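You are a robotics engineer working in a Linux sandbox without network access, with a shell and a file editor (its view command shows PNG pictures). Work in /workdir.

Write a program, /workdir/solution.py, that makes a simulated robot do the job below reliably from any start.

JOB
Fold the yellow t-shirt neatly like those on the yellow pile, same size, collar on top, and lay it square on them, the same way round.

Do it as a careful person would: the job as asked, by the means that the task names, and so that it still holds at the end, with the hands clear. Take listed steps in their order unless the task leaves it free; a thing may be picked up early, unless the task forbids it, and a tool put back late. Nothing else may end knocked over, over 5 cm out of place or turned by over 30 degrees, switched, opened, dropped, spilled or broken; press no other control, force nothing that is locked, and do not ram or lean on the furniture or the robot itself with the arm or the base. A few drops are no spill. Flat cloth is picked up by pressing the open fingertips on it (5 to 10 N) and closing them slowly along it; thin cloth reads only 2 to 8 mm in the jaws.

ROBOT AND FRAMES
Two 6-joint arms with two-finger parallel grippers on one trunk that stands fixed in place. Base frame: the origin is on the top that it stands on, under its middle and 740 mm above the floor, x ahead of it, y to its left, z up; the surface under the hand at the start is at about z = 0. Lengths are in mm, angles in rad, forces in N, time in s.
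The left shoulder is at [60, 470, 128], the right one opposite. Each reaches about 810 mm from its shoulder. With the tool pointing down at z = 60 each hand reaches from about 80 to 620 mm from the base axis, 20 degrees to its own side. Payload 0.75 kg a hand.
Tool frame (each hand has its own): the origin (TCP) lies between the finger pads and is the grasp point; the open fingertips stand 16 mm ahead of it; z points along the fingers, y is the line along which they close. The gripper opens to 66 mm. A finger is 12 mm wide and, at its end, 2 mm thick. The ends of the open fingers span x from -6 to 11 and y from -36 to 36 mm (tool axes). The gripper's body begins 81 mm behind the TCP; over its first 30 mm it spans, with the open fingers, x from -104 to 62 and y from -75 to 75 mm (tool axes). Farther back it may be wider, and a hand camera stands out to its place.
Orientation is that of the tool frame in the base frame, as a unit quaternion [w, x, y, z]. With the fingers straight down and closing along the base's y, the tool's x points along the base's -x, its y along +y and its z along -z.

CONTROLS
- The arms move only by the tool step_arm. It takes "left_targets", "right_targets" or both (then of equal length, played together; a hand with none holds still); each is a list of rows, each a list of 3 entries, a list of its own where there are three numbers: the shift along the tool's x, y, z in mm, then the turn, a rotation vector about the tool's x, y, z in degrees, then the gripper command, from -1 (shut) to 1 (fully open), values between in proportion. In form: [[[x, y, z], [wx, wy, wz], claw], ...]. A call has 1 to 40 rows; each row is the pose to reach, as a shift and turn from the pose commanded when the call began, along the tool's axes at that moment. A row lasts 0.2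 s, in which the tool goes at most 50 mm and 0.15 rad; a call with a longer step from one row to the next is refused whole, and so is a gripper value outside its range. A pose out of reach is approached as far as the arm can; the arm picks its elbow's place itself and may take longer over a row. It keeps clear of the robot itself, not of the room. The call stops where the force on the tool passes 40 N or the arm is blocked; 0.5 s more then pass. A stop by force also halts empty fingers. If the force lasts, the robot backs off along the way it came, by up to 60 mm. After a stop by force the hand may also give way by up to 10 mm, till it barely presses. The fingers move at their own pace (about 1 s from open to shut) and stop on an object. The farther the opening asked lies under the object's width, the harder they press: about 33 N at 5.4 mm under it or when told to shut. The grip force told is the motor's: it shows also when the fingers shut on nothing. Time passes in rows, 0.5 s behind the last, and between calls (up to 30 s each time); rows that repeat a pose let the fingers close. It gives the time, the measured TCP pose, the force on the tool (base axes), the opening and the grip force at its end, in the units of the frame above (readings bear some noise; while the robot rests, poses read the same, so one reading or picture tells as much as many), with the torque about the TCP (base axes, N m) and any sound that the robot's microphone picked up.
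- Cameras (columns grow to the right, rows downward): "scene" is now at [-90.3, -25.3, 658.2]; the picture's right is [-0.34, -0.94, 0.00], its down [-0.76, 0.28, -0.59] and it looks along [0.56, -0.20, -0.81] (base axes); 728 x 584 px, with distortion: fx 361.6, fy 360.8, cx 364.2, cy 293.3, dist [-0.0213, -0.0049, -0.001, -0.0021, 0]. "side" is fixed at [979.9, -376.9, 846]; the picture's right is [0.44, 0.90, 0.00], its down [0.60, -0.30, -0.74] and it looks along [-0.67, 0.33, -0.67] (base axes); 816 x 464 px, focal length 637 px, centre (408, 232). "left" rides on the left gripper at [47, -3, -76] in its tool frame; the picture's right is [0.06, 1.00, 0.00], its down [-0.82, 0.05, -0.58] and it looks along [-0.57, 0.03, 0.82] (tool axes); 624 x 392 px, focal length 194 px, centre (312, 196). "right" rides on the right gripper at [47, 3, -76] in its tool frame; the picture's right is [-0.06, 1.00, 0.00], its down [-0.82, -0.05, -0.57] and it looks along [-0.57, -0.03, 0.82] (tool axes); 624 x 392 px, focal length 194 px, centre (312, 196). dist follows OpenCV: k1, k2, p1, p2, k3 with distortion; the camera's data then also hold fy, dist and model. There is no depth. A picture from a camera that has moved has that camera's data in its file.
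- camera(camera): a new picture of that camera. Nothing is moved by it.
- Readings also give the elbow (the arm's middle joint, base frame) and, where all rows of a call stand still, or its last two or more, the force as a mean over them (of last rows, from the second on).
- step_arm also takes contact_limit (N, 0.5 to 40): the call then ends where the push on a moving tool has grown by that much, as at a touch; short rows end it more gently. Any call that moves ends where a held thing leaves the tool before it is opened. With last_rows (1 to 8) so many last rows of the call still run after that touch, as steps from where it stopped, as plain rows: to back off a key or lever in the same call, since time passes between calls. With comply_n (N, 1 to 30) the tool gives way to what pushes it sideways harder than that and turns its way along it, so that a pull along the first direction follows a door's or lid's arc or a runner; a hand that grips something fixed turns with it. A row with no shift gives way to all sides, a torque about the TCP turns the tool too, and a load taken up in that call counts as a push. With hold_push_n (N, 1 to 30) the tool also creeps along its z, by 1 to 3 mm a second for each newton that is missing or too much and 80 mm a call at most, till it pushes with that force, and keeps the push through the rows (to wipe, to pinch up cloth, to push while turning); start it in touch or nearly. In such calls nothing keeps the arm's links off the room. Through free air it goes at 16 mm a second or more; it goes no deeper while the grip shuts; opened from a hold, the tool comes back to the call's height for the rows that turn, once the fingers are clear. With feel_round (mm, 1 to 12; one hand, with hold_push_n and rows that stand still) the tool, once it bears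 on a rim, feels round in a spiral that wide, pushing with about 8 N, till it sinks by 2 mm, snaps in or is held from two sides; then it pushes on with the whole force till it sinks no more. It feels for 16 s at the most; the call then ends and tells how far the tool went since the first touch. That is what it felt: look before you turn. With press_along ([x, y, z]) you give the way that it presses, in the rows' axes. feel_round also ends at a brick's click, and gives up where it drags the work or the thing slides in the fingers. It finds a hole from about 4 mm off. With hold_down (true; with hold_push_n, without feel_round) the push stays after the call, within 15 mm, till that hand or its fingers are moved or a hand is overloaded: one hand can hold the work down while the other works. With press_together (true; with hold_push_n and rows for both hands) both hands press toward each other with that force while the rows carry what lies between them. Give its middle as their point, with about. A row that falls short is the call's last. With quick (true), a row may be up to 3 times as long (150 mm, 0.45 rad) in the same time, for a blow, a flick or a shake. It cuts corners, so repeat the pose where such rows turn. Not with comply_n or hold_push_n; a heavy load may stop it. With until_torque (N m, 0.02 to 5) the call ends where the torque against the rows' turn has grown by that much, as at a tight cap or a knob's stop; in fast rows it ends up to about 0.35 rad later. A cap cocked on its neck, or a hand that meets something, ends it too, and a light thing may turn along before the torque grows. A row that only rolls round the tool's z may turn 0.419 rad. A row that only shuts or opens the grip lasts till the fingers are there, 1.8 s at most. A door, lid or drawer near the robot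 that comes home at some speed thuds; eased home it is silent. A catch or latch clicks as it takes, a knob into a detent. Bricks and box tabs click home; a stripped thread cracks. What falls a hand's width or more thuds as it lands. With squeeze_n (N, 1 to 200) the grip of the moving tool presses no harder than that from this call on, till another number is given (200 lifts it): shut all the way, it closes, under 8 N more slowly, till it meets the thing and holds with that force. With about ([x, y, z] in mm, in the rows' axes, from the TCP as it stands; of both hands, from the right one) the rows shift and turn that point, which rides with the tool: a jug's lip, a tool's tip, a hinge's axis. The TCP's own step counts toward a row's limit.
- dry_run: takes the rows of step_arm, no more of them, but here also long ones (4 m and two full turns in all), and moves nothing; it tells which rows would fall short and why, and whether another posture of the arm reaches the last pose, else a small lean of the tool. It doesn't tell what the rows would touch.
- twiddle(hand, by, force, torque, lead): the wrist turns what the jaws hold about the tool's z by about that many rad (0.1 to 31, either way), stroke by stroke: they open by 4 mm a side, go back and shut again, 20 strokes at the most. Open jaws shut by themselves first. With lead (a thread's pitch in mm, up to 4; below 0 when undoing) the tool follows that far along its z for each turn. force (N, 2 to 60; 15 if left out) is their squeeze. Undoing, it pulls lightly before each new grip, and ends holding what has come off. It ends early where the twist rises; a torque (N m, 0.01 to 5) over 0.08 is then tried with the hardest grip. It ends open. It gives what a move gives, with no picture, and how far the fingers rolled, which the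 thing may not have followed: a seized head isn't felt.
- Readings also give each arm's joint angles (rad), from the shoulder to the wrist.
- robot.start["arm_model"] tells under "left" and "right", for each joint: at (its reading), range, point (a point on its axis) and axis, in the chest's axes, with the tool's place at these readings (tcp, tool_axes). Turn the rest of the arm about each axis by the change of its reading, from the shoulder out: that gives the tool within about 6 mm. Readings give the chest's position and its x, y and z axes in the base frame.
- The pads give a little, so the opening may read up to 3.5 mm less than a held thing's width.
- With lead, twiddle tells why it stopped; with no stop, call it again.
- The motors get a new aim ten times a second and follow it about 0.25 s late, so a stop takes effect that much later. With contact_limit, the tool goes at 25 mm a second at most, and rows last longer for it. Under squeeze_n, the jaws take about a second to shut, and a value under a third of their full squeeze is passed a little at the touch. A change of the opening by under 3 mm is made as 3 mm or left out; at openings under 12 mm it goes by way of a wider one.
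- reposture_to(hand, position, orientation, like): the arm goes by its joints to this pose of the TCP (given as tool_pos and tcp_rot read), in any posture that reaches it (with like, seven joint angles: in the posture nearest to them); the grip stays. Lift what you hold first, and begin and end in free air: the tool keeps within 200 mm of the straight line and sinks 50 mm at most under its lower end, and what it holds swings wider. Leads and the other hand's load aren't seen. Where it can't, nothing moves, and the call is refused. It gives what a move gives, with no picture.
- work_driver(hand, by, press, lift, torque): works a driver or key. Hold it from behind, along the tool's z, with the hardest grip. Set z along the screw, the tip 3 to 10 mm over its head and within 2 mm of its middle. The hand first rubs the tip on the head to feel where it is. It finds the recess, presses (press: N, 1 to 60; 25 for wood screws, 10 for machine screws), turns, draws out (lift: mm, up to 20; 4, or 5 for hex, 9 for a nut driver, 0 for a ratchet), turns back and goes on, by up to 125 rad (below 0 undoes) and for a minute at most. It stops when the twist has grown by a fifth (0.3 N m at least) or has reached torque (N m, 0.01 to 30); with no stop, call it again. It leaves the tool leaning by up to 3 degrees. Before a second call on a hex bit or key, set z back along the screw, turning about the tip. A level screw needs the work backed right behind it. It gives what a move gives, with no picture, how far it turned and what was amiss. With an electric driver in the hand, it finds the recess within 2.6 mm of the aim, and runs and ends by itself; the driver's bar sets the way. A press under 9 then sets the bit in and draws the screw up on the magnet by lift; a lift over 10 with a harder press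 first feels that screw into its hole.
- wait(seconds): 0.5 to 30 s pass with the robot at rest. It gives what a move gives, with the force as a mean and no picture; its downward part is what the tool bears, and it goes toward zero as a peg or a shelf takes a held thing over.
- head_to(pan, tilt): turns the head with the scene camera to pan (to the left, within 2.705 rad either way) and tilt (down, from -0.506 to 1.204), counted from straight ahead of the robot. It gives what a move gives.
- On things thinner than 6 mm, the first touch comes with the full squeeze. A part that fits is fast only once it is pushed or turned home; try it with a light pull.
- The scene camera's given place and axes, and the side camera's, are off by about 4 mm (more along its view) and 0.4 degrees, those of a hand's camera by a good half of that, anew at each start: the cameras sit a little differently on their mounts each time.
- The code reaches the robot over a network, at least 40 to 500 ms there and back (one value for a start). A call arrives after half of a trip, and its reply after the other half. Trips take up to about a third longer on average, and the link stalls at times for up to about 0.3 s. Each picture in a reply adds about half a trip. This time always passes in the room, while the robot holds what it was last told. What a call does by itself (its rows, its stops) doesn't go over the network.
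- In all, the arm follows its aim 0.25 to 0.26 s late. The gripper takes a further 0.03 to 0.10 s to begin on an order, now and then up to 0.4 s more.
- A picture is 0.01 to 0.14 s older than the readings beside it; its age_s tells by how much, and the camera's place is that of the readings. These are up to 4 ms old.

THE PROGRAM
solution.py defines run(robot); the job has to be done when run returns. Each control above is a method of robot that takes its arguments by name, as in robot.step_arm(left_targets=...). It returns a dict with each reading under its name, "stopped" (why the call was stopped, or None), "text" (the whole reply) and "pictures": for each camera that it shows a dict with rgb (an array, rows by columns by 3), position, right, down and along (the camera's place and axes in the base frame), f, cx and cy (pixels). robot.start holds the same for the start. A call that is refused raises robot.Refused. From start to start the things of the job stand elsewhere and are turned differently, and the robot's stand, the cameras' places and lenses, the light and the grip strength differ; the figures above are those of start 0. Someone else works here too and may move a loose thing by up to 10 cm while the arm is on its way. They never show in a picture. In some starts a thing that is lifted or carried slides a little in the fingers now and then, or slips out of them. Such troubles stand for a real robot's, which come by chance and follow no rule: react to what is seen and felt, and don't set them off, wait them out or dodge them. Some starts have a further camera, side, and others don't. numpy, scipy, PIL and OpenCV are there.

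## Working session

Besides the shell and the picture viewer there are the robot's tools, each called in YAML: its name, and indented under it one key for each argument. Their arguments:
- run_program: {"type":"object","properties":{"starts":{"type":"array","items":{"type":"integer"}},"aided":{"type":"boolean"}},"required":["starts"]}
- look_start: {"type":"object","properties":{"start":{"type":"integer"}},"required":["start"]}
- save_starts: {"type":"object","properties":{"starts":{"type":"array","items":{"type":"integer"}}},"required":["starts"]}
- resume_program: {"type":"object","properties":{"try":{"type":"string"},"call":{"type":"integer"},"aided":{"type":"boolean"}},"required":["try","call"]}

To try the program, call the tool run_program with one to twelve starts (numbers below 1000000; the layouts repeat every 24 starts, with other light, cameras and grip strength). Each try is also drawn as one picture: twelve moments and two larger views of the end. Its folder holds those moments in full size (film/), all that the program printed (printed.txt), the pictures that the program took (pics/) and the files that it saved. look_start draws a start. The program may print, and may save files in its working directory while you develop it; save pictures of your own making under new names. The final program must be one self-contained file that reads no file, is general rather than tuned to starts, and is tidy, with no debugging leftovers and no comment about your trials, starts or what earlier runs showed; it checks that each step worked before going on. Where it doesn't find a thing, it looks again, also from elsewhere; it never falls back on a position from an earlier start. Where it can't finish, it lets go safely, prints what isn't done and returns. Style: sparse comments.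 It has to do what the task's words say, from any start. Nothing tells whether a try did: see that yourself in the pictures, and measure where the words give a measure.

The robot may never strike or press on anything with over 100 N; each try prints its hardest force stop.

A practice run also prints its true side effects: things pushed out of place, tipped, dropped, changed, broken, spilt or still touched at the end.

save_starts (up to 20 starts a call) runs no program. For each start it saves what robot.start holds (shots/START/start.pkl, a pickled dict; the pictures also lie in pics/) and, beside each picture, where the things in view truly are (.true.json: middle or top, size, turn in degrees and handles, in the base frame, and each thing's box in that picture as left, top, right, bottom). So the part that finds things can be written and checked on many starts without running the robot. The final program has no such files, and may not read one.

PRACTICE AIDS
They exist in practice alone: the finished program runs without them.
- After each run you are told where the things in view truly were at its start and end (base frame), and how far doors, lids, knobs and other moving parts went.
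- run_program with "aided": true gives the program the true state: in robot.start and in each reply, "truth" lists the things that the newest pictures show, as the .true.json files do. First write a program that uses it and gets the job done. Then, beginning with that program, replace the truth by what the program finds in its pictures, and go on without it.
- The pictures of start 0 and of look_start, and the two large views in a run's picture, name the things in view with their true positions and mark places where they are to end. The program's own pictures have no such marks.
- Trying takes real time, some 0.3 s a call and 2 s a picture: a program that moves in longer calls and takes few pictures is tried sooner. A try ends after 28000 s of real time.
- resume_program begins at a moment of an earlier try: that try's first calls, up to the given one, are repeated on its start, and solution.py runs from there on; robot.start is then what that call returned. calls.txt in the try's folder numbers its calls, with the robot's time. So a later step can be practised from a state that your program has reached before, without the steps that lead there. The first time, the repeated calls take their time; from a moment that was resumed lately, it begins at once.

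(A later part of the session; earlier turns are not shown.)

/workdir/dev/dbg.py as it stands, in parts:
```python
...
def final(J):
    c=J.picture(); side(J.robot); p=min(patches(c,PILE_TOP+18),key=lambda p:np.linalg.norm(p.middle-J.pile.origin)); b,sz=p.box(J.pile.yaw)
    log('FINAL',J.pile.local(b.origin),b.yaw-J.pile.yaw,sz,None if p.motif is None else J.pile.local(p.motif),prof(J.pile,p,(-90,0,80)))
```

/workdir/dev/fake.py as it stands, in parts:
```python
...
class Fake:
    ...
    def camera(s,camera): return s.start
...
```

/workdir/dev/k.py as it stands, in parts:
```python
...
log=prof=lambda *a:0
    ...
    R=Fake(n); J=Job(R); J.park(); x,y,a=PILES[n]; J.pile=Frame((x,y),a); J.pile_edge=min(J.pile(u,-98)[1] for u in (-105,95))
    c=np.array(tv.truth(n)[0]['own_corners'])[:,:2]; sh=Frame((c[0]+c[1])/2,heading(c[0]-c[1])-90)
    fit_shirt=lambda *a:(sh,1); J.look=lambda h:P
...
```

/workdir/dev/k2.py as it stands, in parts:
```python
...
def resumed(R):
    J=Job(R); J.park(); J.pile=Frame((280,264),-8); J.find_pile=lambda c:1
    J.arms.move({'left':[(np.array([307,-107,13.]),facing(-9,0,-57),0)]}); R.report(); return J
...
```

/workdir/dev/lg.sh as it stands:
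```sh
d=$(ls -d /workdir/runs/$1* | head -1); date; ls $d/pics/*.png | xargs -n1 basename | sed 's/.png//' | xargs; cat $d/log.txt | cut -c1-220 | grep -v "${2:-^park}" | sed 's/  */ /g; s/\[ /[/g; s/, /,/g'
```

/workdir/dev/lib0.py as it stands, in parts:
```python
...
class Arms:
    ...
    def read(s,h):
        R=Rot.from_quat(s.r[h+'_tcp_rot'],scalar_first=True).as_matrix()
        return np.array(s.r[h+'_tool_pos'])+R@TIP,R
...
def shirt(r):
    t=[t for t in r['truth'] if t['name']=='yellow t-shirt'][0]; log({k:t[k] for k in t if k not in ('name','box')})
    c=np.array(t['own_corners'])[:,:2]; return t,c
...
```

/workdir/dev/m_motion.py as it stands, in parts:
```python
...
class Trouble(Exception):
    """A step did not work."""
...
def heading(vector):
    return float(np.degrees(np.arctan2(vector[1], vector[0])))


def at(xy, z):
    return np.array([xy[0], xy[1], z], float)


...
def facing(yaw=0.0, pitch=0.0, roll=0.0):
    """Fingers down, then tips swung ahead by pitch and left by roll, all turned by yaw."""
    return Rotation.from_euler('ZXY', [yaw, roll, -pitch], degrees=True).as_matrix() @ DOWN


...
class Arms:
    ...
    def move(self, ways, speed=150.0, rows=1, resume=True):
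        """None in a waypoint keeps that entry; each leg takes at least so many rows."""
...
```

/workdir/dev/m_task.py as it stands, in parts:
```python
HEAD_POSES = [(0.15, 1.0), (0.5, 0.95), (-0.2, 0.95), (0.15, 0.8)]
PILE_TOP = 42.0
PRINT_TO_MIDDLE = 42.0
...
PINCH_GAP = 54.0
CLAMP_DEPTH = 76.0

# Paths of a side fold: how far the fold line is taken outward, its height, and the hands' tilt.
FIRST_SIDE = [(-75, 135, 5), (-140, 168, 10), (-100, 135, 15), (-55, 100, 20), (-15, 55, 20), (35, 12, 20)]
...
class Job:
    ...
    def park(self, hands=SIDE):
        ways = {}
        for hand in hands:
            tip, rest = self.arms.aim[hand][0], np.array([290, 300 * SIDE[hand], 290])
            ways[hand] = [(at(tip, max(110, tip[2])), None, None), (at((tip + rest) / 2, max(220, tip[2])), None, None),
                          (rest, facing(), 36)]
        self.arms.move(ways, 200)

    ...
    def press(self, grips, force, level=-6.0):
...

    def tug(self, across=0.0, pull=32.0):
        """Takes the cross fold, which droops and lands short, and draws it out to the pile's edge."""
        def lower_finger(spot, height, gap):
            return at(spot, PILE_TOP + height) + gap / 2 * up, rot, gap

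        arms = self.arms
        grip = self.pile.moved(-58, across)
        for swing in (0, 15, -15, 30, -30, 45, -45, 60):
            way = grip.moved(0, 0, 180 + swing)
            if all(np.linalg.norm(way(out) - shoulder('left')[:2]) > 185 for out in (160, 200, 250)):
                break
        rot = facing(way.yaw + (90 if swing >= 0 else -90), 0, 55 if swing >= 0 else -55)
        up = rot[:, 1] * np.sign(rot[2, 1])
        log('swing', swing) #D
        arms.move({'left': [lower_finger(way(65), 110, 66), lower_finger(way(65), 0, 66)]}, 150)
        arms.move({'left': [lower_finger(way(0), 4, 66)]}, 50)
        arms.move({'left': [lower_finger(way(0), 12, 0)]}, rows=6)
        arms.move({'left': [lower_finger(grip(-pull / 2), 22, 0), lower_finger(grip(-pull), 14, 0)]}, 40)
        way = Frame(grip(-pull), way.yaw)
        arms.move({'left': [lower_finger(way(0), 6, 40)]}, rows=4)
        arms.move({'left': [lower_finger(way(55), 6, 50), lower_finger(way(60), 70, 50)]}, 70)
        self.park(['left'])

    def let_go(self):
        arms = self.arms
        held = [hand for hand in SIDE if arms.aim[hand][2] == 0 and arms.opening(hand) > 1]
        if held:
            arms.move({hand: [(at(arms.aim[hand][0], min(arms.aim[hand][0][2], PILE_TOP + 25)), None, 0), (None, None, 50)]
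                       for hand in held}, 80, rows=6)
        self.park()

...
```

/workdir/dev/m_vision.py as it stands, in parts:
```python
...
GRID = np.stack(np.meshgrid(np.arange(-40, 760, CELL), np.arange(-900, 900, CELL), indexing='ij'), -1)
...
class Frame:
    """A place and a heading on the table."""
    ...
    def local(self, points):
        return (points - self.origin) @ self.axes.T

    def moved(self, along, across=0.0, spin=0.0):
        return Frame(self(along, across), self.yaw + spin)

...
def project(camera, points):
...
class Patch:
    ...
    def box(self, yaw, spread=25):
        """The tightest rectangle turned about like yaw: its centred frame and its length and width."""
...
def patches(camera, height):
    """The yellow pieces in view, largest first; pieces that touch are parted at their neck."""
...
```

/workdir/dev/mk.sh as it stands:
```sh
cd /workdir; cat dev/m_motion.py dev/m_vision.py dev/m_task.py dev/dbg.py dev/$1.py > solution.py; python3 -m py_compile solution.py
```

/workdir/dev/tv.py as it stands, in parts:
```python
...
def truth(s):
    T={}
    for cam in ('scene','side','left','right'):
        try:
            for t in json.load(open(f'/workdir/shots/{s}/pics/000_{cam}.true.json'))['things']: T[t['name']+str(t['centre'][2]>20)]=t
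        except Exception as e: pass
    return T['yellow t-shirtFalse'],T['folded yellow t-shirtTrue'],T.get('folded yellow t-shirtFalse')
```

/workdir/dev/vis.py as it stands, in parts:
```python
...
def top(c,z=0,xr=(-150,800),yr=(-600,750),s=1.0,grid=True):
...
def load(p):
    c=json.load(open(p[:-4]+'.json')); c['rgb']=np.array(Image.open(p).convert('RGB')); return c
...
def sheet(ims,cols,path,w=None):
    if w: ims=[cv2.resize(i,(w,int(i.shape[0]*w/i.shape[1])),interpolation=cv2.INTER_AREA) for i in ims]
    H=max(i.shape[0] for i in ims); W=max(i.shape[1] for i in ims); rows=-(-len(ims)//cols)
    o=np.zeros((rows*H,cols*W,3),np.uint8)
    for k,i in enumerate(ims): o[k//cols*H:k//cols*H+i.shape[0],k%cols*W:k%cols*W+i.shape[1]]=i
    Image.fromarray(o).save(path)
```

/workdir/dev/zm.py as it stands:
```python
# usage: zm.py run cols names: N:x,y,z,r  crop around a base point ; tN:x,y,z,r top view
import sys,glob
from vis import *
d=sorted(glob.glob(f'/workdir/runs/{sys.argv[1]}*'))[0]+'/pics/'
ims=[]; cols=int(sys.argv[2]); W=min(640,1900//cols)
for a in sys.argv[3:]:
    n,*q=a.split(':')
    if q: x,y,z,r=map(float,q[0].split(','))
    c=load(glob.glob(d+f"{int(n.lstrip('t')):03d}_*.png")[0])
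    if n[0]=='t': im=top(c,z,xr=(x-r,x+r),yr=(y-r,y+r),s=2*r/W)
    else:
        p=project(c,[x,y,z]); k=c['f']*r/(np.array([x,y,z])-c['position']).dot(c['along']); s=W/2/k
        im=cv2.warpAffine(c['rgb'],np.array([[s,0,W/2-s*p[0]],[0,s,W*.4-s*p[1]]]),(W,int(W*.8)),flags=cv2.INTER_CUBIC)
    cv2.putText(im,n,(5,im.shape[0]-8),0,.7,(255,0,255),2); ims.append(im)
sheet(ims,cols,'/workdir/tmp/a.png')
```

View /workdir/tmp/a.png

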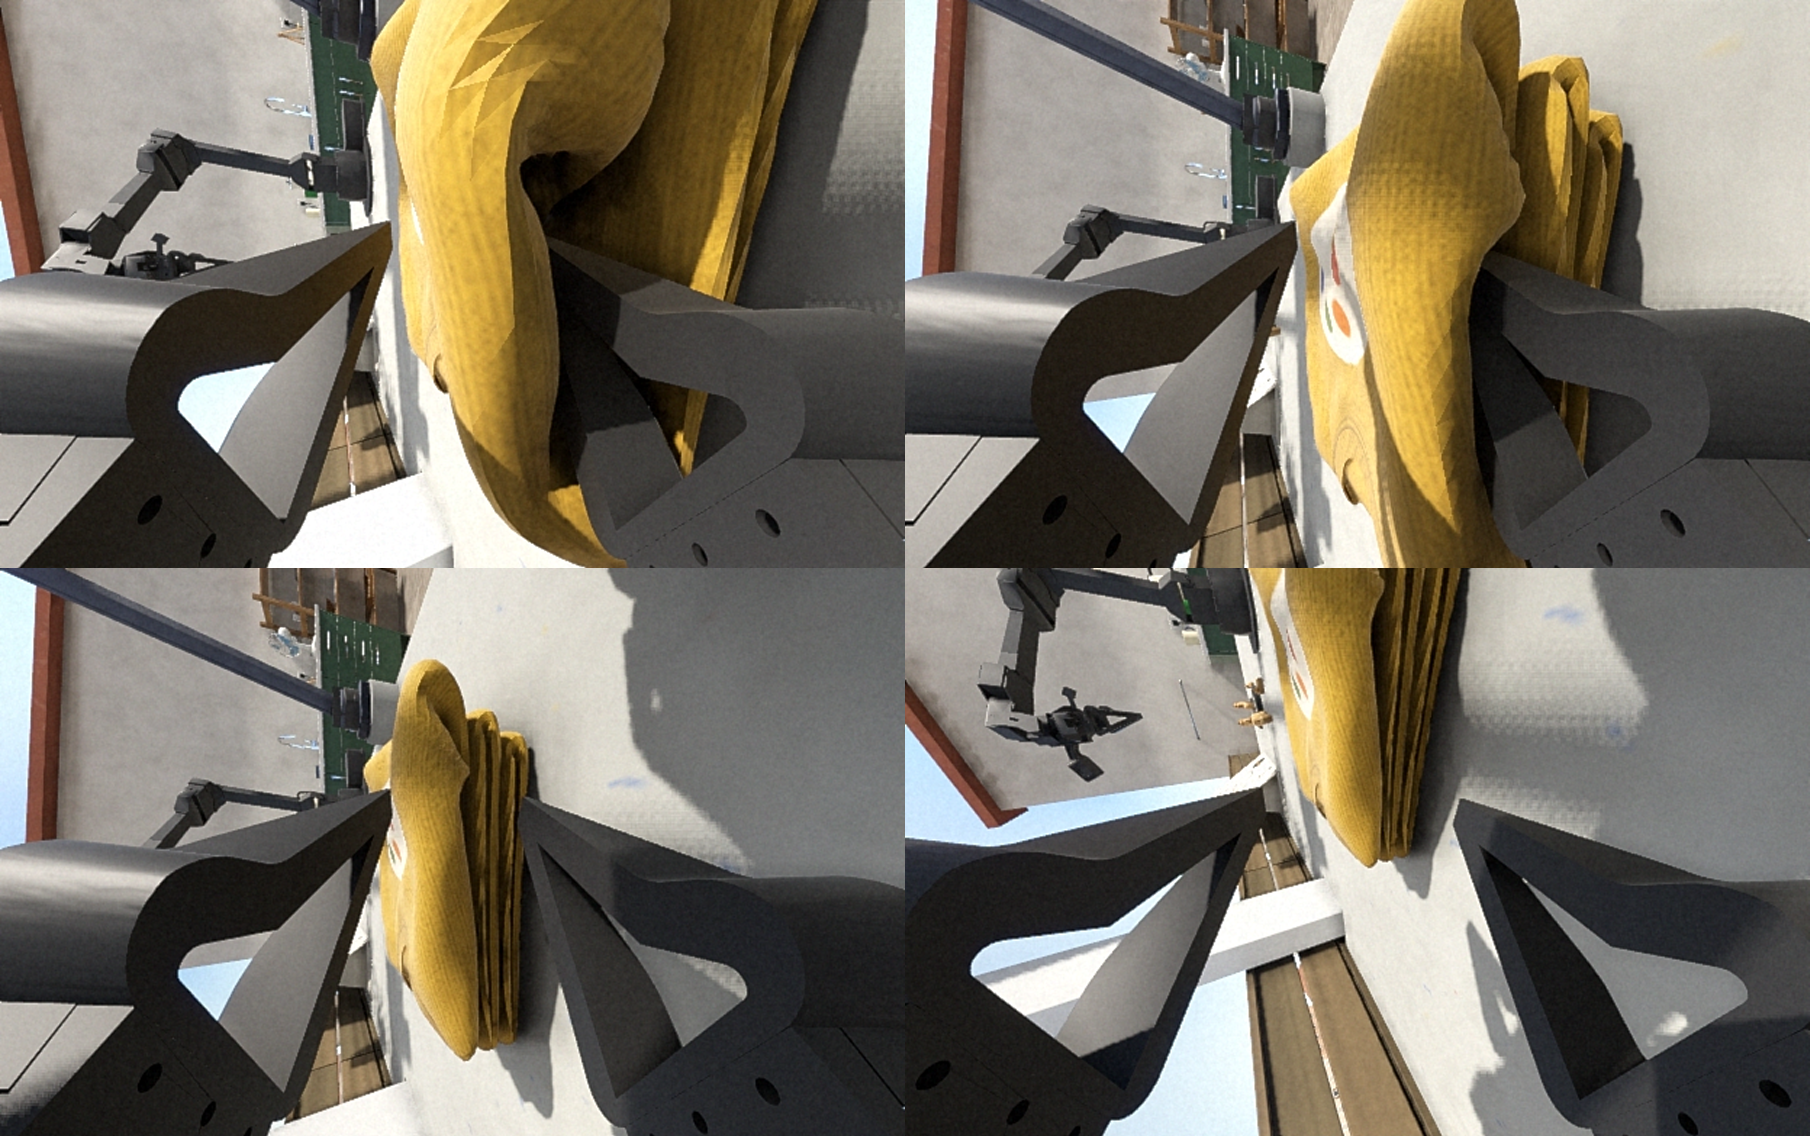

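View /workdir/runs/029_start4/film.png

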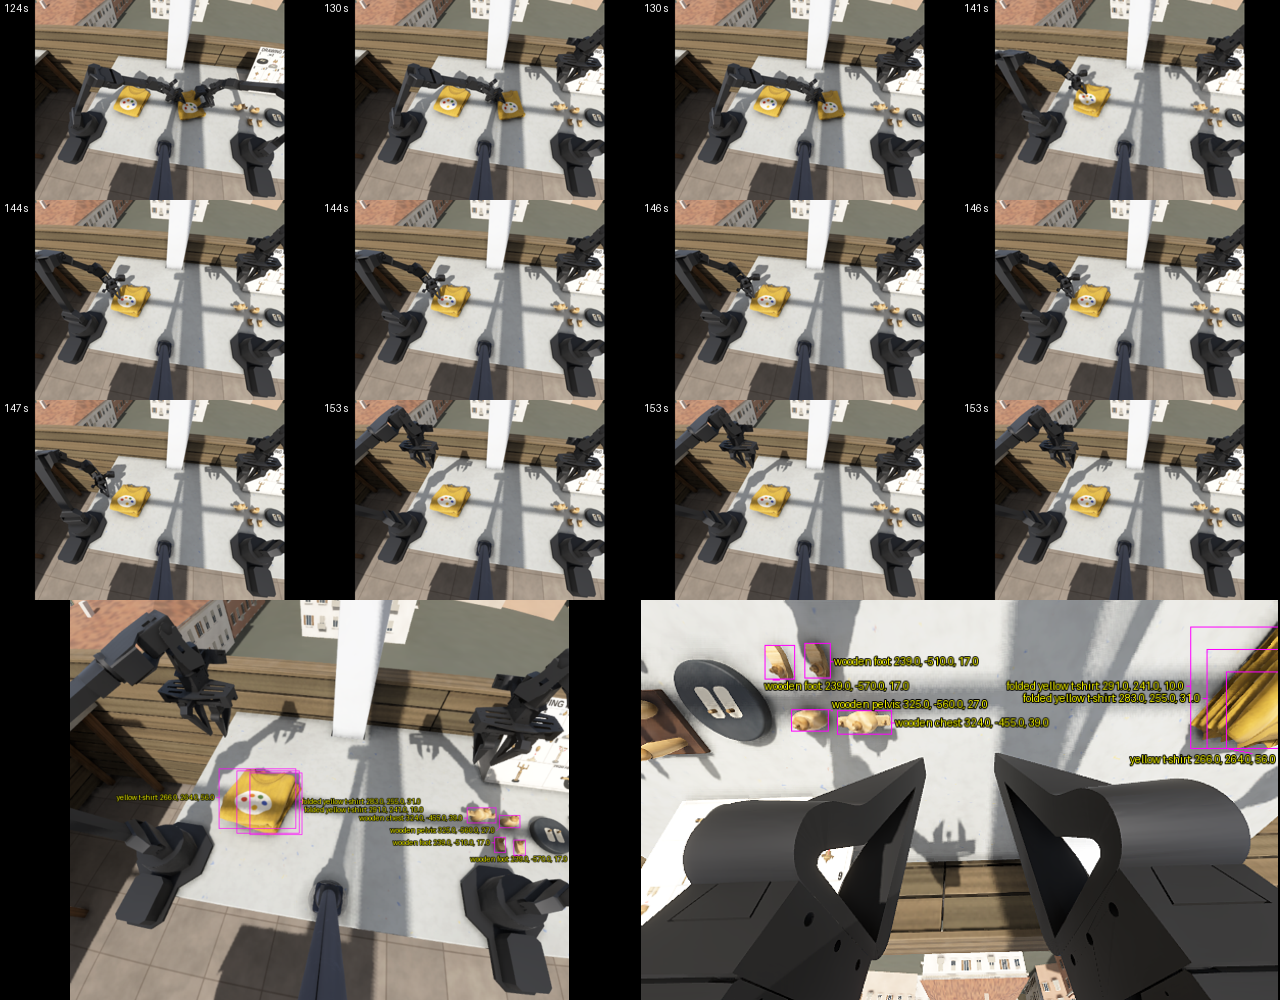

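```bash
cd /workdir/dev; cat m_vision.py; cat tv.py; cat vis.py | head -50
```

```text
CELL = 2.0
GRID = np.stack(np.meshgrid(np.arange(-40, 760, CELL), np.arange(-900, 900, CELL), indexing='ij'), -1)

# Half the outline of a flat t-shirt: distance from the hem, distance from the middle line.
HALF_OUTLINE = np.array([[0, 0], [0, 165], [264, 166], [252, 204], [342, 257], [391, 171], [424, 95], [434, 68],
                         [447, 55], [435, 30], [432, 0]], float)


class Frame:
    """A place and a heading on the table."""

    def __init__(self, origin, yaw):
        self.origin, self.yaw = np.array(origin, float), float(yaw)
        self.axes = np.array([unit(yaw), unit(yaw + 90)])

    def __call__(self, along, across=0.0):
        return self.origin + np.array([along, across]) @ self.axes

    def local(self, points):
        return (points - self.origin) @ self.axes.T

    def moved(self, along, across=0.0, spin=0.0):
        return Frame(self(along, across), self.yaw + spin)

    def toward(self, other, part):
        return Frame(self.origin + part * (other.origin - self.origin), self.yaw + part * (other.yaw - self.yaw))


def project(camera, points):
    rays = points - np.asarray(camera['position'])
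    depth = np.maximum(rays @ np.asarray(camera['along']), 1.0)
    x, y = rays @ np.asarray(camera['right']) / depth, rays @ np.asarray(camera['down']) / depth
    k1, k2, p1, p2, k3 = camera.get('dist', np.zeros(5))
    r = np.minimum(x * x + y * y, 3.0)
    gain = 1 + k1 * r + k2 * r ** 2 + k3 * r ** 3
    x, y = x * gain + 2 * p1 * x * y + p2 * (r + 2 * x * x), y * gain + p1 * (r + 2 * y * y) + 2 * p2 * x * y
    return np.stack([camera['cx'] + camera['f'] * x, camera['cy'] + camera.get('fy', camera['f']) * y], -1) - 0.5


def yellow_map(camera, height):
    """Which cells of the grid, laid at this height, show yellow cloth."""
    pixels = project(camera, np.dstack([GRID, np.full(GRID.shape[:2], height)])).astype(np.float32)
    smooth = cv2.GaussianBlur(np.asarray(camera['rgb'], np.float32), (0, 0), 0.6)
    red, green, blue = cv2.split(cv2.remap(smooth, pixels, None, cv2.INTER_LINEAR))
    return ndimage.binary_opening(np.minimum(red, green) - blue > 0.32 * (red + 8))


class Patch:
    """One piece of yellow cloth as seen from above."""

    def __init__(self, cells):
        self.cells = ndimage.binary_fill_holes(cells)
        self.points = GRID[self.cells]
        self.area = len(self.points) * CELL ** 2
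        self.middle = self.points.mean(0)
        self.edge = GRID[self.cells & ~ndimage.binary_erosion(self.cells)]
        holes, count = ndimage.label(ndimage.binary_fill_holes(self.cells & ~cells))
        motif = max((GRID[holes == k + 1] for k in range(count)), key=len, default=[])
        self.motif = motif.mean(0) if len(motif) * CELL ** 2 > 3000 else None

    def box(self, yaw, spread=25):
        """The tightest rectangle turned about like yaw: its centred frame and its length and width."""
        best = None
        for angle in yaw + np.arange(-spread, spread + 0.1, 0.5):
            frame = Frame(self.middle, angle)
            low, high = np.percentile(frame.local(self.points[::3]), [2, 98], axis=0)
            if best is None or np.prod(high - low) < best[0]:
                best = np.prod(high - low), Frame(frame(*(low + high) / 2), angle), (high - low) / 0.96
        return best[1:]


def patches(camera, height):
    """The yellow pieces in view, largest first; pieces that touch are parted at their neck."""
    cells = yellow_map(camera, height)
    parts, count = ndimage.label(ndimage.binary_fill_holes(cells))
    found = []
    for k in np.flatnonzero(np.bincount(parts.ravel())[1:] * CELL ** 2 > 15000) + 1:
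        depth = ndimage.distance_transform_edt(parts == k) * CELL
        cores, count = ndimage.label(depth > 65)
        if count > 1:
            owner = cores[tuple(ndimage.distance_transform_edt(cores == 0, return_indices=True)[1])]
            found += [Patch(cells & (parts == k) & (owner == j + 1)) for j in range(count)]
        else:
            found.append(Patch(cells & (parts == k)))
    return sorted(found, key=lambda patch: -patch.area)


def outline_points():
    half = np.concatenate([np.linspace(a, b, int(np.linalg.norm(b - a) / 8) + 1, endpoint=False)
                           for a, b in zip(HALF_OUTLINE, HALF_OUTLINE[1:])])
    return np.vstack([half, half * [1, -1]])


def fit_shirt(patch, guesses, shown=lambda along, across: along > -1):
    """The frame at the middle of the hem, fitted by the part of the outline that shows, and the share that matches."""
    model = outline_points()
    model = model[shown(*model.T)]
    gap = (ndimage.distance_transform_edt(~patch.cells) - ndimage.distance_transform_edt(patch.cells)) * CELL

    def misfit(pose):
        points = pose[:2] + model @ Frame(pose[:2], pose[2]).axes
        return ndimage.map_coordinates(gap, ((points - GRID[0, 0]) / CELL).T, order=1, mode='nearest')

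    fits = [optimize.least_squares(misfit, [*guess.origin, guess.yaw], loss='soft_l1', f_scale=3.0,
                                   x_scale=[4, 4, 1], max_nfev=40) for guess in guesses]
    best = min(fits, key=lambda fit: fit.cost)
    return Frame(best.x[:2], (best.x[2] + 180) % 360 - 180), float(np.mean(np.abs(best.fun) < 10))


def fit_folded(patch, yaw):
    """The frame at the middle of the cross fold, from that fold's edge and the print on the chest."""
    box, _ = patch.box(yaw)
    frame = Frame(patch.motif, box.yaw if abs(box.yaw - yaw) < 15 else yaw)
    for _ in range(2):
        edge = frame.local(patch.edge)
        edge = edge[(edge[:, 0] < -40) & (edge[:, 1] > max(-140, edge[:, 1].min() + 35))
                    & (edge[:, 1] < min(140, edge[:, 1].max() - 35))]
        if len(edge) < 30:
            raise Trouble('the cross fold does not show')
        slope, offset = np.polyfit(edge[:, 1], edge[:, 0], 1)
        frame = frame.moved(0, 0, -np.degrees(np.arctan(slope)))
    return frame.moved(offset)


def find_fingertip(camera, tip, rot):
    """Where the shut fingers, read to be at tip, show against plain yellow cloth."""
    ray = tip - 60 * rot[:, 2] - camera['position']
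    root = camera['position'] + ray * (tip[2] - camera['position'][2]) / ray[2]
    frame = Frame(tip[:2], heading(tip - root))
    dark = frame.local(GRID[~yellow_map(camera, tip[2])])
    dark = dark[np.abs(dark).max(1) < 32]
    if len(dark) < 8 or dark[:, 0].max() > 26:
        return None
    return frame(*dark[dark[:, 0] > dark[:, 0].max() - 4].mean(0))


def cloth_moved(before, now, near):
    """Whether yellow shows round this place where there was none; arms can only hide it."""
    fresh = yellow_map(now, 10) & ~ndimage.binary_dilation(ndimage.binary_fill_holes(yellow_map(before, 10)), iterations=3)
    return np.sum(np.linalg.norm(GRID[fresh] - near, axis=1) < 330) * CELL ** 2 > 700
import sys,time,json; sys.path.insert(0,'/workdir/dev')
import vis
exec(open('/workdir/dev/m_motion.py').read()+open('/workdir/dev/m_vision.py').read())
def truth(s):
    T={}
    for cam in ('scene','side','left','right'):
        try:
            for t in json.load(open(f'/workdir/shots/{s}/pics/000_{cam}.true.json'))['things']: T[t['name']+str(t['centre'][2]>20)]=t
        except Exception as e: pass
    return T['yellow t-shirtFalse'],T['folded yellow t-shirtTrue'],T.get('folded yellow t-shirtFalse')
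import numpy as np, cv2, json, pickle
from PIL import Image
def project(c,P):
    P=np.asarray(P,float)-np.asarray(c['position'])
    z=P@np.asarray(c['along']); x=P@np.asarray(c['right'])/z; y=P@np.asarray(c['down'])/z
    if c.get('dist') is not None:
        k1,k2,p1,p2,k3=c['dist']; r=x*x+y*y; g=1+k1*r+k2*r*r+k3*r**3
        x,y=x*g+2*p1*x*y+p2*(r+2*x*x), y*g+p1*(r+2*y*y)+2*p2*x*y
        x=np.where(r>3,1e3,x)
    x=np.where(z<=0,1e3,x)
    return np.stack([c['cx']+c['f']*x,c['cy']+c.get('fy',c['f'])*y],-1)
def top(c,z=0,xr=(-150,800),yr=(-600,750),s=1.0,grid=True):
    xs=np.arange(xr[1],xr[0],-s); ys=np.arange(yr[1],yr[0],-s)
    X,Y=np.meshgrid(xs,ys,indexing='ij')
    uv=project(c,np.stack([X,Y,np.full_like(X,z)],-1)).astype(np.float32)
    im=cv2.remap(c['rgb'],uv[...,0]-.5,uv[...,1]-.5,cv2.INTER_CUBIC)
    if grid:
        for x in range(-200,900,100):
            for y in range(-700,900,100):
                p=(int((yr[1]-y)/s),int((xr[1]-x)/s)); cv2.drawMarker(im,p,(255,0,0),cv2.MARKER_CROSS,7,1)
            cv2.putText(im,str(x),(2,int((xr[1]-x)/s)),0,.4,(255,0,0),1)
        for y in range(-700,900,100): cv2.putText(im,str(y),(int((yr[1]-y)/s),12),0,.4,(255,0,0),1)
    return im
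def load(p):
    c=json.load(open(p[:-4]+'.json')); c['rgb']=np.array(Image.open(p).convert('RGB')); return c
def start(s): return pickle.load(open(f'/workdir/shots/{s}/start.pkl','rb'))
def sheet(ims,cols,path,w=None):
    if w: ims=[cv2.resize(i,(w,int(i.shape[0]*w/i.shape[1])),interpolation=cv2.INTER_AREA) for i in ims]
    H=max(i.shape[0] for i in ims); W=max(i.shape[1] for i in ims); rows=-(-len(ims)//cols)
    o=np.zeros((rows*H,cols*W,3),np.uint8)
    for k,i in enumerate(ims): o[k//cols*H:k//cols*H+i.shape[0],k%cols*W:k%cols*W+i.shape[1]]=i
    Image.fromarray(o).save(path)
```

```bash
cd /workdir/dev; cat > /tmp/p.py <<'E'
exec(open('/workdir/dev/tv.py').read())
ims=[]
for s in range(12):
    t,p,_=truth(s); c=vis.load(f'/workdir/shots/{s}/pics/000_scene.png')
    x,y=t['centre'][:2]
    ims.append(vis.top(c,3,(x-110,x+210),(y-160,y+160),1.05,False))
    if s<3: print(p)
vis.sheet(ims,6,'/workdir/tmp/a.png')
E
python3 /tmp/p.py
```

```text
{'name': 'folded yellow t-shirt', 'centre': [350.0, 330.0, 31.0], 'size': [189.0, 229.0, 21.0], 'yaw': -87.0, 'tilt': 0, 'foot_top_z': [21.0, 42.0], 'box': [566, 95, 624, 178]}
{'name': 'folded yellow t-shirt', 'centre': [249.0, 242.0, 31.0], 'size': [189.0, 229.0, 21.0], 'yaw': -76.0, 'tilt': 0, 'foot_top_z': [21.0, 42.0], 'box': [527, 0, 624, 135]}
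{'name': 'folded yellow t-shirt', 'centre': [215.0, 247.0, 31.0], 'size': [189.0, 229.0, 21.0], 'yaw': -67.0, 'tilt': 0, 'foot_top_z': [21.0, 42.0]}
```

View /workdir/tmp/a.png

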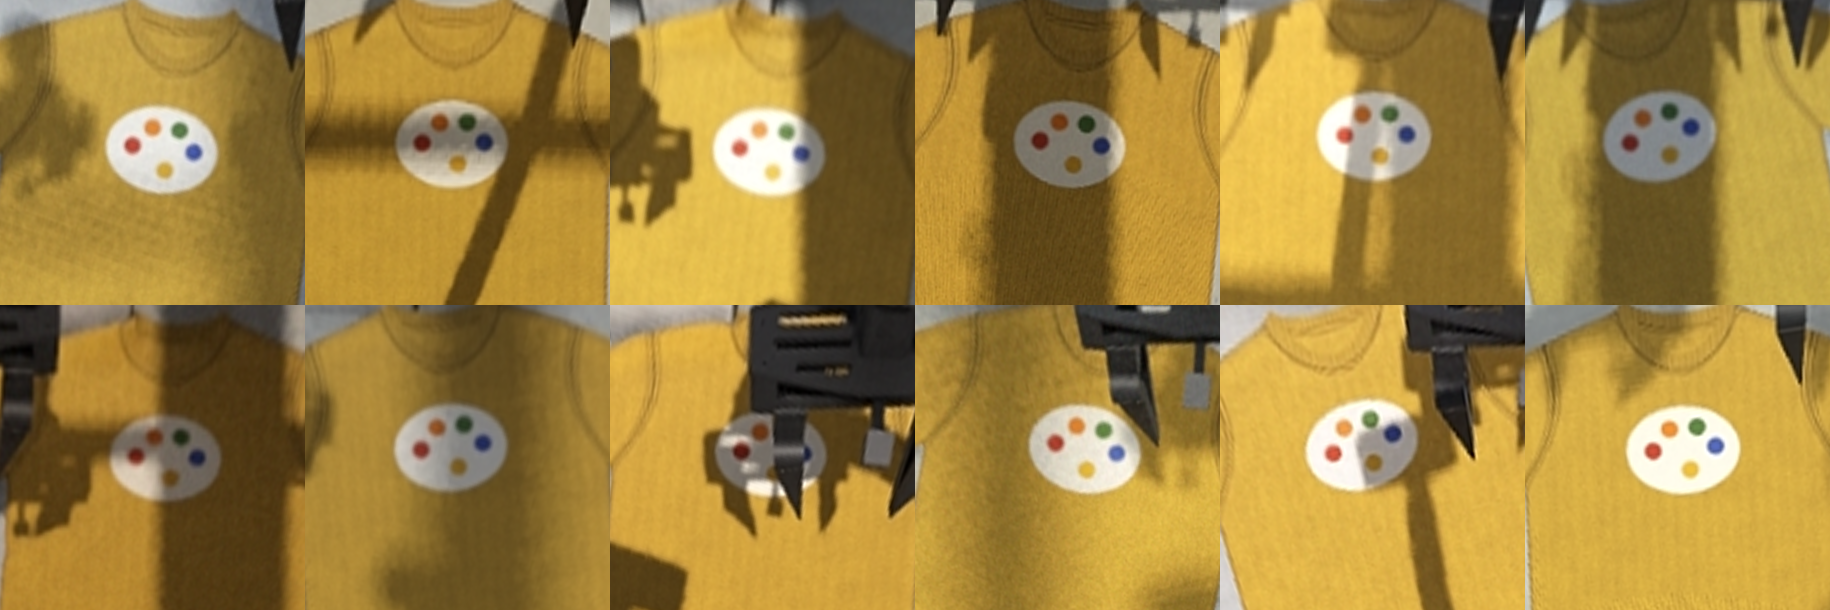

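```bash
cd /workdir/dev; python3 - <<'E'
s=open('m_vision.py').read()
s=s.replace('''def yellow_map(camera, height):
    """Which cells of the grid, laid at this height, show yellow cloth."""
    pixels = project(camera, np.dstack([GRID, np.full(GRID.shape[:2], height)])).astype(np.float32)
    smooth = cv2.GaussianBlur(np.asarray(camera['rgb'], np.float32), (0, 0), 0.6)
    red, green, blue = cv2.split(cv2.remap(smooth, pixels, None, cv2.INTER_LINEAR))
''','''def top_view(camera, height):
    """Red, green and blue of the grid's cells, laid at this height."""
    pixels = project(camera, np.dstack([GRID, np.full(GRID.shape[:2], height)])).astype(np.float32)
    smooth = cv2.GaussianBlur(np.asarray(camera['rgb'], np.float32), (0, 0), 0.6)
    return cv2.split(cv2.remap(smooth, pixels, None, cv2.INTER_LINEAR))


def yellow_map(camera, height):
    red, green, blue = top_view(camera, height)
''')
s=s.replace('''def find_fingertip(''','''def fit_print(camera, height, middle):
    """The frame of the print on the chest; its red and blue dots lie across the shirt."""
    near = np.linalg.norm(GRID - middle, axis=2) < 46
    red, green, blue = (channel[near] + 8 for channel in top_view(camera, height))
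    dots = []
    for score in (red + 0.5 * blue - 1.5 * green) / red, (blue - np.maximum(red, green)) / blue:
        close = np.linalg.norm(GRID[near] - GRID[near][score.argmax()], axis=1) < 14
        dots.append(np.average(GRID[near][close], 0, np.maximum(score[close] - 0.5 * score.max(), 1e-9)))
    return Frame(middle, heading((dots[0] - dots[1]) @ [[0, -1], [1, 0]]))


def find_fingertip(''')
open('m_vision.py','w').write(s)
E
cat > /tmp/p.py <<'E'
exec(open('/workdir/dev/tv.py').read())
np.set_printoptions(precision=1,suppress=True)
for s in range(12):
    t,p,_=truth(s); c=vis.load(f'/workdir/shots/{s}/pics/000_scene.png')
    q=np.array(t['own_corners']); yaw=heading(q[0]-q[1])-90
    out=[s]
    for z,cen,y in ((3,t['centre'],yaw),(42,p['centre'],p['yaw']+90)):
        ps=[a for a in patches(c,z) if a.motif is not None and np.linalg.norm(a.motif-cen[:2])<100]
        if ps:
            f=fit_print(c,z,ps[0].motif); out+=[z,round(f.yaw-y,1),Frame(cen[:2],y).local(f.origin)]
            if z==42: out+=[round(ps[0].box(y)[0].yaw+1-y,1)]
    print(*out)
for z in (50,60,70):
  for n in ('134_scene','135_side'):
    c=vis.load(f'/workdir/runs/029_start4/pics/{n}.png'); a=patches(c,z)[0]; f=fit_print(c,z,a.motif); print(z,n,f.origin,round(f.yaw,1))
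for n in ('scene','side'):
    c=vis.load(f'/workdir/shots/4/pics/000_{n}.png'); print(n,[(a.motif) for a in patches(c,42)])
c=vis.load(f'/workdir/runs/029_start4/pics/112_scene.png'); print([(a.motif) for a in patches(c,42)])
E
python3 /tmp/p.py; tail -5 ../runs/029_start4/calls.txt
```

```text
0 3 2.3 [54.1 -1.2] 42 2.9 [-50.9  -5.2] -0.5
1 3 2.2 [59.1  7.7] 42 2.4 [-45.2   7.3] 1.0
2 3 2.4 [51.7 -0.3] 42 2.9 [-52.3   0.9] 1.0
3 3 1.3 [58.8  5.1] 42 2.7 [-41.8   3.3] -0.5
4 3 1.9 [67.9 -0.5] 42 2.3 [-37.9   3. ] 0.5
5 3 2.5 [69.9  5. ] 42 3.1 [-40.1   4.9] 1.0
6 3 1.3 [ 50.5 -10.7] 42 2.0 [-44.9 -12.6] -0.5
7 3 2.5 [61.4  3. ] 42 3.5 [-47.2  -0.4] 0.5
8 42 2.0 [-52.6  -4.1] -0.5
9 3 2.2 [61.8 -5.3] 42 2.4 [-47.5 -10.5] -0.5
10 3 1.9 [64.3 -7. ] 42 3.1 [-41.   -4.2] -0.5
11 3 1.8 [58.2 -8.8] 42 1.9 [-48.5  -4.9] -0.5
50 134_scene [257.3 277.9] -3.9
50 135_side [215.9 283.6] 7.1
60 134_scene [251.7 273.4] -3.9
60 135_side [224.7 275.6] 7.2
70 134_scene [245.8 269. ] -3.9
70 135_side [233.5 267.5] 7.1
scene [array([444. , -67.8]), array([246.1, 263.9])]
side [None, array([237.9, 261.9])]
[array([245.3, 265. ]), None]
106 148.9 s step_arm
107 149.0 s camera
108 152.6 s step_arm
109 152.6 s camera
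110 152.7 s camera
```

```bash
cd /workdir/dev; python3 - <<'E'
s=open('m_vision.py').read()
s=s.replace("return Frame(middle, heading((dots[0] - dots[1]) @ [[0, -1], [1, 0]]))","return Frame(middle, heading((dots[0] - dots[1]) @ [[0, -1], [1, 0]]) - DOTS_SLANT)")
s=s.replace("CELL = 2.0\n","CELL = 2.0\nDOTS_SLANT = 2.3\n")
open('m_vision.py','w').write(s)
s=open('m_task.py').read()
a=s.index('    def tug('); b=s.index('    def let_go(')
open('old_tug.py','w').write(s[a:b])
s=s[:a]+'''    def print_from_above(self, height):
        """The topmost print in the pile's frame, seen by the hand camera, where thickness does not shift it."""
        rot = facing(self.pile.yaw, -10)
        tip = at(self.pile(-PRINT_TO_MIDDLE), height + 250) - rot @ HAND_CAMERA
        self.arms.move({'left': [(tip + [20, 20, 40], rot, 66), (tip, rot, 66)]})
        camera = self.robot.camera(camera='left')['pictures']['left']
        for patch in patches(camera, height):
            if patch.motif is not None and np.linalg.norm(patch.motif - self.pile.origin) < 130:
                seen = fit_print(camera, height, patch.motif)
                log('above', self.pile.local(seen.origin), seen.yaw - self.pile.yaw) #D
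                return Frame(self.pile.local(seen.origin), seen.yaw - self.pile.yaw)
        raise Trouble('no print shows on the pile')

    def nudge(self, shirt):
        grips = {'left': (shirt.origin, facing(shirt.yaw))}
        self.arms.move({'left': [(at(shirt.origin, PILE_TOP + height), facing(shirt.yaw), 62) for height in (100, 45)]})
        self.press(grips, 4, PILE_TOP + 4)
        self.arms.move({'left': [(at(self.pile.origin, self.arms.aim['left'][0][2]), facing(self.pile.yaw), None)]}, rows=6)
        self.arms.move({'left': [(at(self.pile.origin, PILE_TOP + 70), None, None)]}, 80)

'''+s[b:]
s=s.replace("CLAMP_DEPTH = 76.0\n","CLAMP_DEPTH = 76.0\nHAND_CAMERA = np.array([47.0, 0.0, -92.0])\n")
open('m_task.py','w').write(s)
E
cat > i1.py <<'E'
def run(robot):
    J=resumed(robot); J.camera_shift[:2]=-7,5; J.pile=Frame((280.1,264.4),-7.5); J.head=HEAD_POSES[0]
    J.print_from_above(PILE_TOP+30); CAMS.update(nudge=['side'],press=['side'])
    J.nudge(J.pile.moved(-16,6,7))
    J.print_from_above(PILE_TOP+30); J.park(['left']); final(J)
E
bash mk.sh i1; cat k.py; cat fake.py
```

```text
exec(open('fake.py').read())
import tv
log=prof=lambda *a:0
cloth_moved=lambda *a:False
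find_fingertip=lambda *a:None
class P: middle=np.zeros(2)
PILES=[(350,330,3),(249,242,14),(215,247,23),(213,255,-8),(283,255,-9),(222,267,26),(248,255,-19),(244,300,-11),(331,404,26),(344,579,2),(374,592,4),(326,432,8)]
for n in map(int,sys.argv[2:] or range(12)):
    print('start',n)
    R=Fake(n); J=Job(R); J.park(); x,y,a=PILES[n]; J.pile=Frame((x,y),a); J.pile_edge=min(J.pile(u,-98)[1] for u in (-105,95))
    c=np.array(tv.truth(n)[0]['own_corners'])[:,:2]; sh=Frame((c[0]+c[1])/2,heading(c[0]-c[1])-90)
    fit_shirt=lambda *a:(sh,1); J.look=lambda h:P
    bench=Frame((295,np.clip(J.pile_edge-285,-200,-70)),70).moved(9,5)
    J.measure=lambda:(bench,[0,-90],[220,90]); J.fold_hem(); J.fold_side(1,FIRST_SIDE)
    bench=bench.moved(0,52); J.fold_side(-1,SECOND_SIDE)
    L=[bench.moved(105,0)]+[Frame((310,np.clip(J.pile_edge-270,-190,10)),15)]*9
    J.bundle=lambda *y:(L.pop(0),np.array([215,180])); J.slide(); J.stack(); J.pat(-75,35)
    R.report(int(sys.argv[1]))
import sys; sys.path.insert(0,'/workdir/dev')
import vis
exec(''.join(open(f'/workdir/dev/m_{n}.py').read() for n in ('motion','vision','task')))
np.set_printoptions(precision=0,suppress=True,linewidth=200)
class Fake:
    class Refused(Exception): pass
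    def __init__(s,n=1):
        s.start=vis.start(n); s.r=dict(s.start); s.stat={}
        s.p={h:(np.array(s.r[h+'_tool_pos']),Rotation.from_quat(np.roll(s.r[h+'_tcp_rot'],-1)).as_matrix()) for h in SIDE}
    def head_to(s,**k): return s.r
    def camera(s,camera): return s.start
    def step_arm(s,quick=False,**k):
        f=sys._getframe(3)
        while f.f_code.co_name in ('carry','press','hover','pinch','move'): f=f.f_back
        for h in SIDE:
            p0,R0=s.p[h]; last=None
            for d,w,g in k.get(h+'_targets',[]):
                p=p0+R0@d; R=R0@Rotation.from_rotvec(w,degrees=True).as_matrix(); s.p[h]=(p,R)
                arm=wrist(h,p+16*R[:,2],R); a=arm_angles(arm); e=Rotation.from_matrix(forearm(a)[1].T@R).as_euler('ZYZ')
                q=np.degrees(np.r_[a,e]); dq=0 if last is None else np.abs(q-last).max(); last=q
                s.stat.setdefault((f.f_code.co_name,h),[]).append(np.r_[q,np.linalg.norm(arm),dq,quick])
                s.r[h+'_tool_pos']=p; s.r[h+'_tcp_rot']=np.roll(Rotation.from_matrix(R).as_quat(),1); s.r[h+'_opening']=max(7,g*33+33)
                s.r[h+'_contact_force']=[0,0,max(0,-(p+16*R[:,2])[2]+abs(R[2,1])*(g*33+33)/2)]
        return s.r
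    def report(s,all=False):
        for k,v in s.stat.items():
            v=np.array(v); lo,hi=v.min(0),v.max(0)
            bad=hi[1]>79 or hi[2]>160 or max(-lo[3],hi[3],-lo[5],hi[5])>170 or hi[4]>122 or lo[4]<12 or hi[7]>25
            if all or bad: print('BAD' if bad else '   ',k,len(v),lo[:7],hi)
        s.stat={}
```

resume_program:
  try: "029_start4"
  call: 108
  aided: true

```text
start 4: the program ran to its end; ended at 165 s after 15 calls; force stops 0; side effects: none; picture: runs/030_start4/film.png
truly, at the start (base frame, mm): yellow t-shirt middle [409.0, -70.0, 2.0], its own corners (two of the hem, then the upper outer ends) [[181.0, 100.0, 2.0], [175.0, -232.0, 2.0], [519.0, -324.0, 3.0], [528.0, 180.0, 3.0]], the middle of its top edge [612.0, -74.0, 2.0], 100% lying open; folded yellow t-shirt middle [283.0, 255.0, 31.0], turned -99.0 degrees; folded yellow t-shirt middle [291.0, 241.0, 10.0], turned -102.0 degrees; wooden chest middle [324.0, -455.0, 39.0], turned -90.0 degrees; wooden foot middle [239.0, -510.0, 17.0], turned -90.0 degrees
truly, at the end (base frame, mm): yellow t-shirt middle [272.0, 261.0, 55.0], its own corners (two of the hem, then the upper outer ends) [[350.0, 267.0, 43.0], [355.0, 230.0, 43.0], [307.0, 296.0, 55.0], [257.0, 230.0, 45.0]], the middle of its top edge [381.0, 252.0, 43.0], 26% lying open; folded yellow t-shirt middle [283.0, 255.0, 31.0], turned -99.0 degrees; folded yellow t-shirt middle [291.0, 241.0, 10.0], turned -102.0 degrees; wooden chest middle [324.0, -455.0, 39.0], turned -90.0 degrees; wooden foot middle [239.0, -510.0, 17.0], turned -90.0 degrees; wooden pelvis middle [325.0, -560.0, 27.0], turned -90.0 degrees; wooden foot middle [239.0, -570.0, 17.0], turned -90.0 degrees
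```

```bash
cd /workdir/dev; bash lg.sh 030 | tail -22
```

```text
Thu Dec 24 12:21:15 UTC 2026
138_left 140_side 143_side 145_side 147_side 149_left 151_scene 152_side
print_from_above t153.9 w222 | l [269 266 223] e[-6 4 0] F[11 -8 6] op 66.1 0 
 T [[347,269,43],[354,232,43],[296,303,56],[255,231,47],[375,261,45]] 82.0
above [-38.5 4.7] 8.88828733994451
nudge t155.7 w225 | l [265 272 87] e[-5 2 3] F[1 0 7] op 62.9 0 
press t157.8 w241 | l [265 272 46] e[-5 2 6] F[-3 0 18] op 61.8 0 
 T [[348,269,43],[354,232,43],[297,303,52],[256,231,43],[376,262,44]] 81.0
nudge t159.7 w271 | l [280 264 46] e[-4 2 4] F[-12 8 9] op 62.1 0 
 T [[350,267,43],[355,230,43],[308,295,52],[257,230,43],[381,252,43]] 90.0
nudge t161.3 w285 | l [280 264 112] e[-2 3 1] F[1 -1 -9] op 62.1 0 
print_from_above t163.6 w288 | l [269 266 223] e[-4 4 -1] F[11 -8 6] op 65.0 0 
above [-27.7 1.3] 3.4218427216527036
FINAL [-12.6 -7.7] -2.0 [212. 203.1] [-27.2 3.6] ([(-90,-102,93),(0,-114,98),(80,-91,82)],'u',[(-70,-123,102),(0,-120,85),(70,-107,87)])
```

```bash
cd /workdir/dev; python3 zm.py 030 4 t138:275,260,72,170 t149:275,260,72,170 151:270,255,70,160 152:270,255,70,160 140:270,255,70,160 143:270,255,70,160 145:270,255,70,160 147:270,255,70,160
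```

```text
(no output)
```

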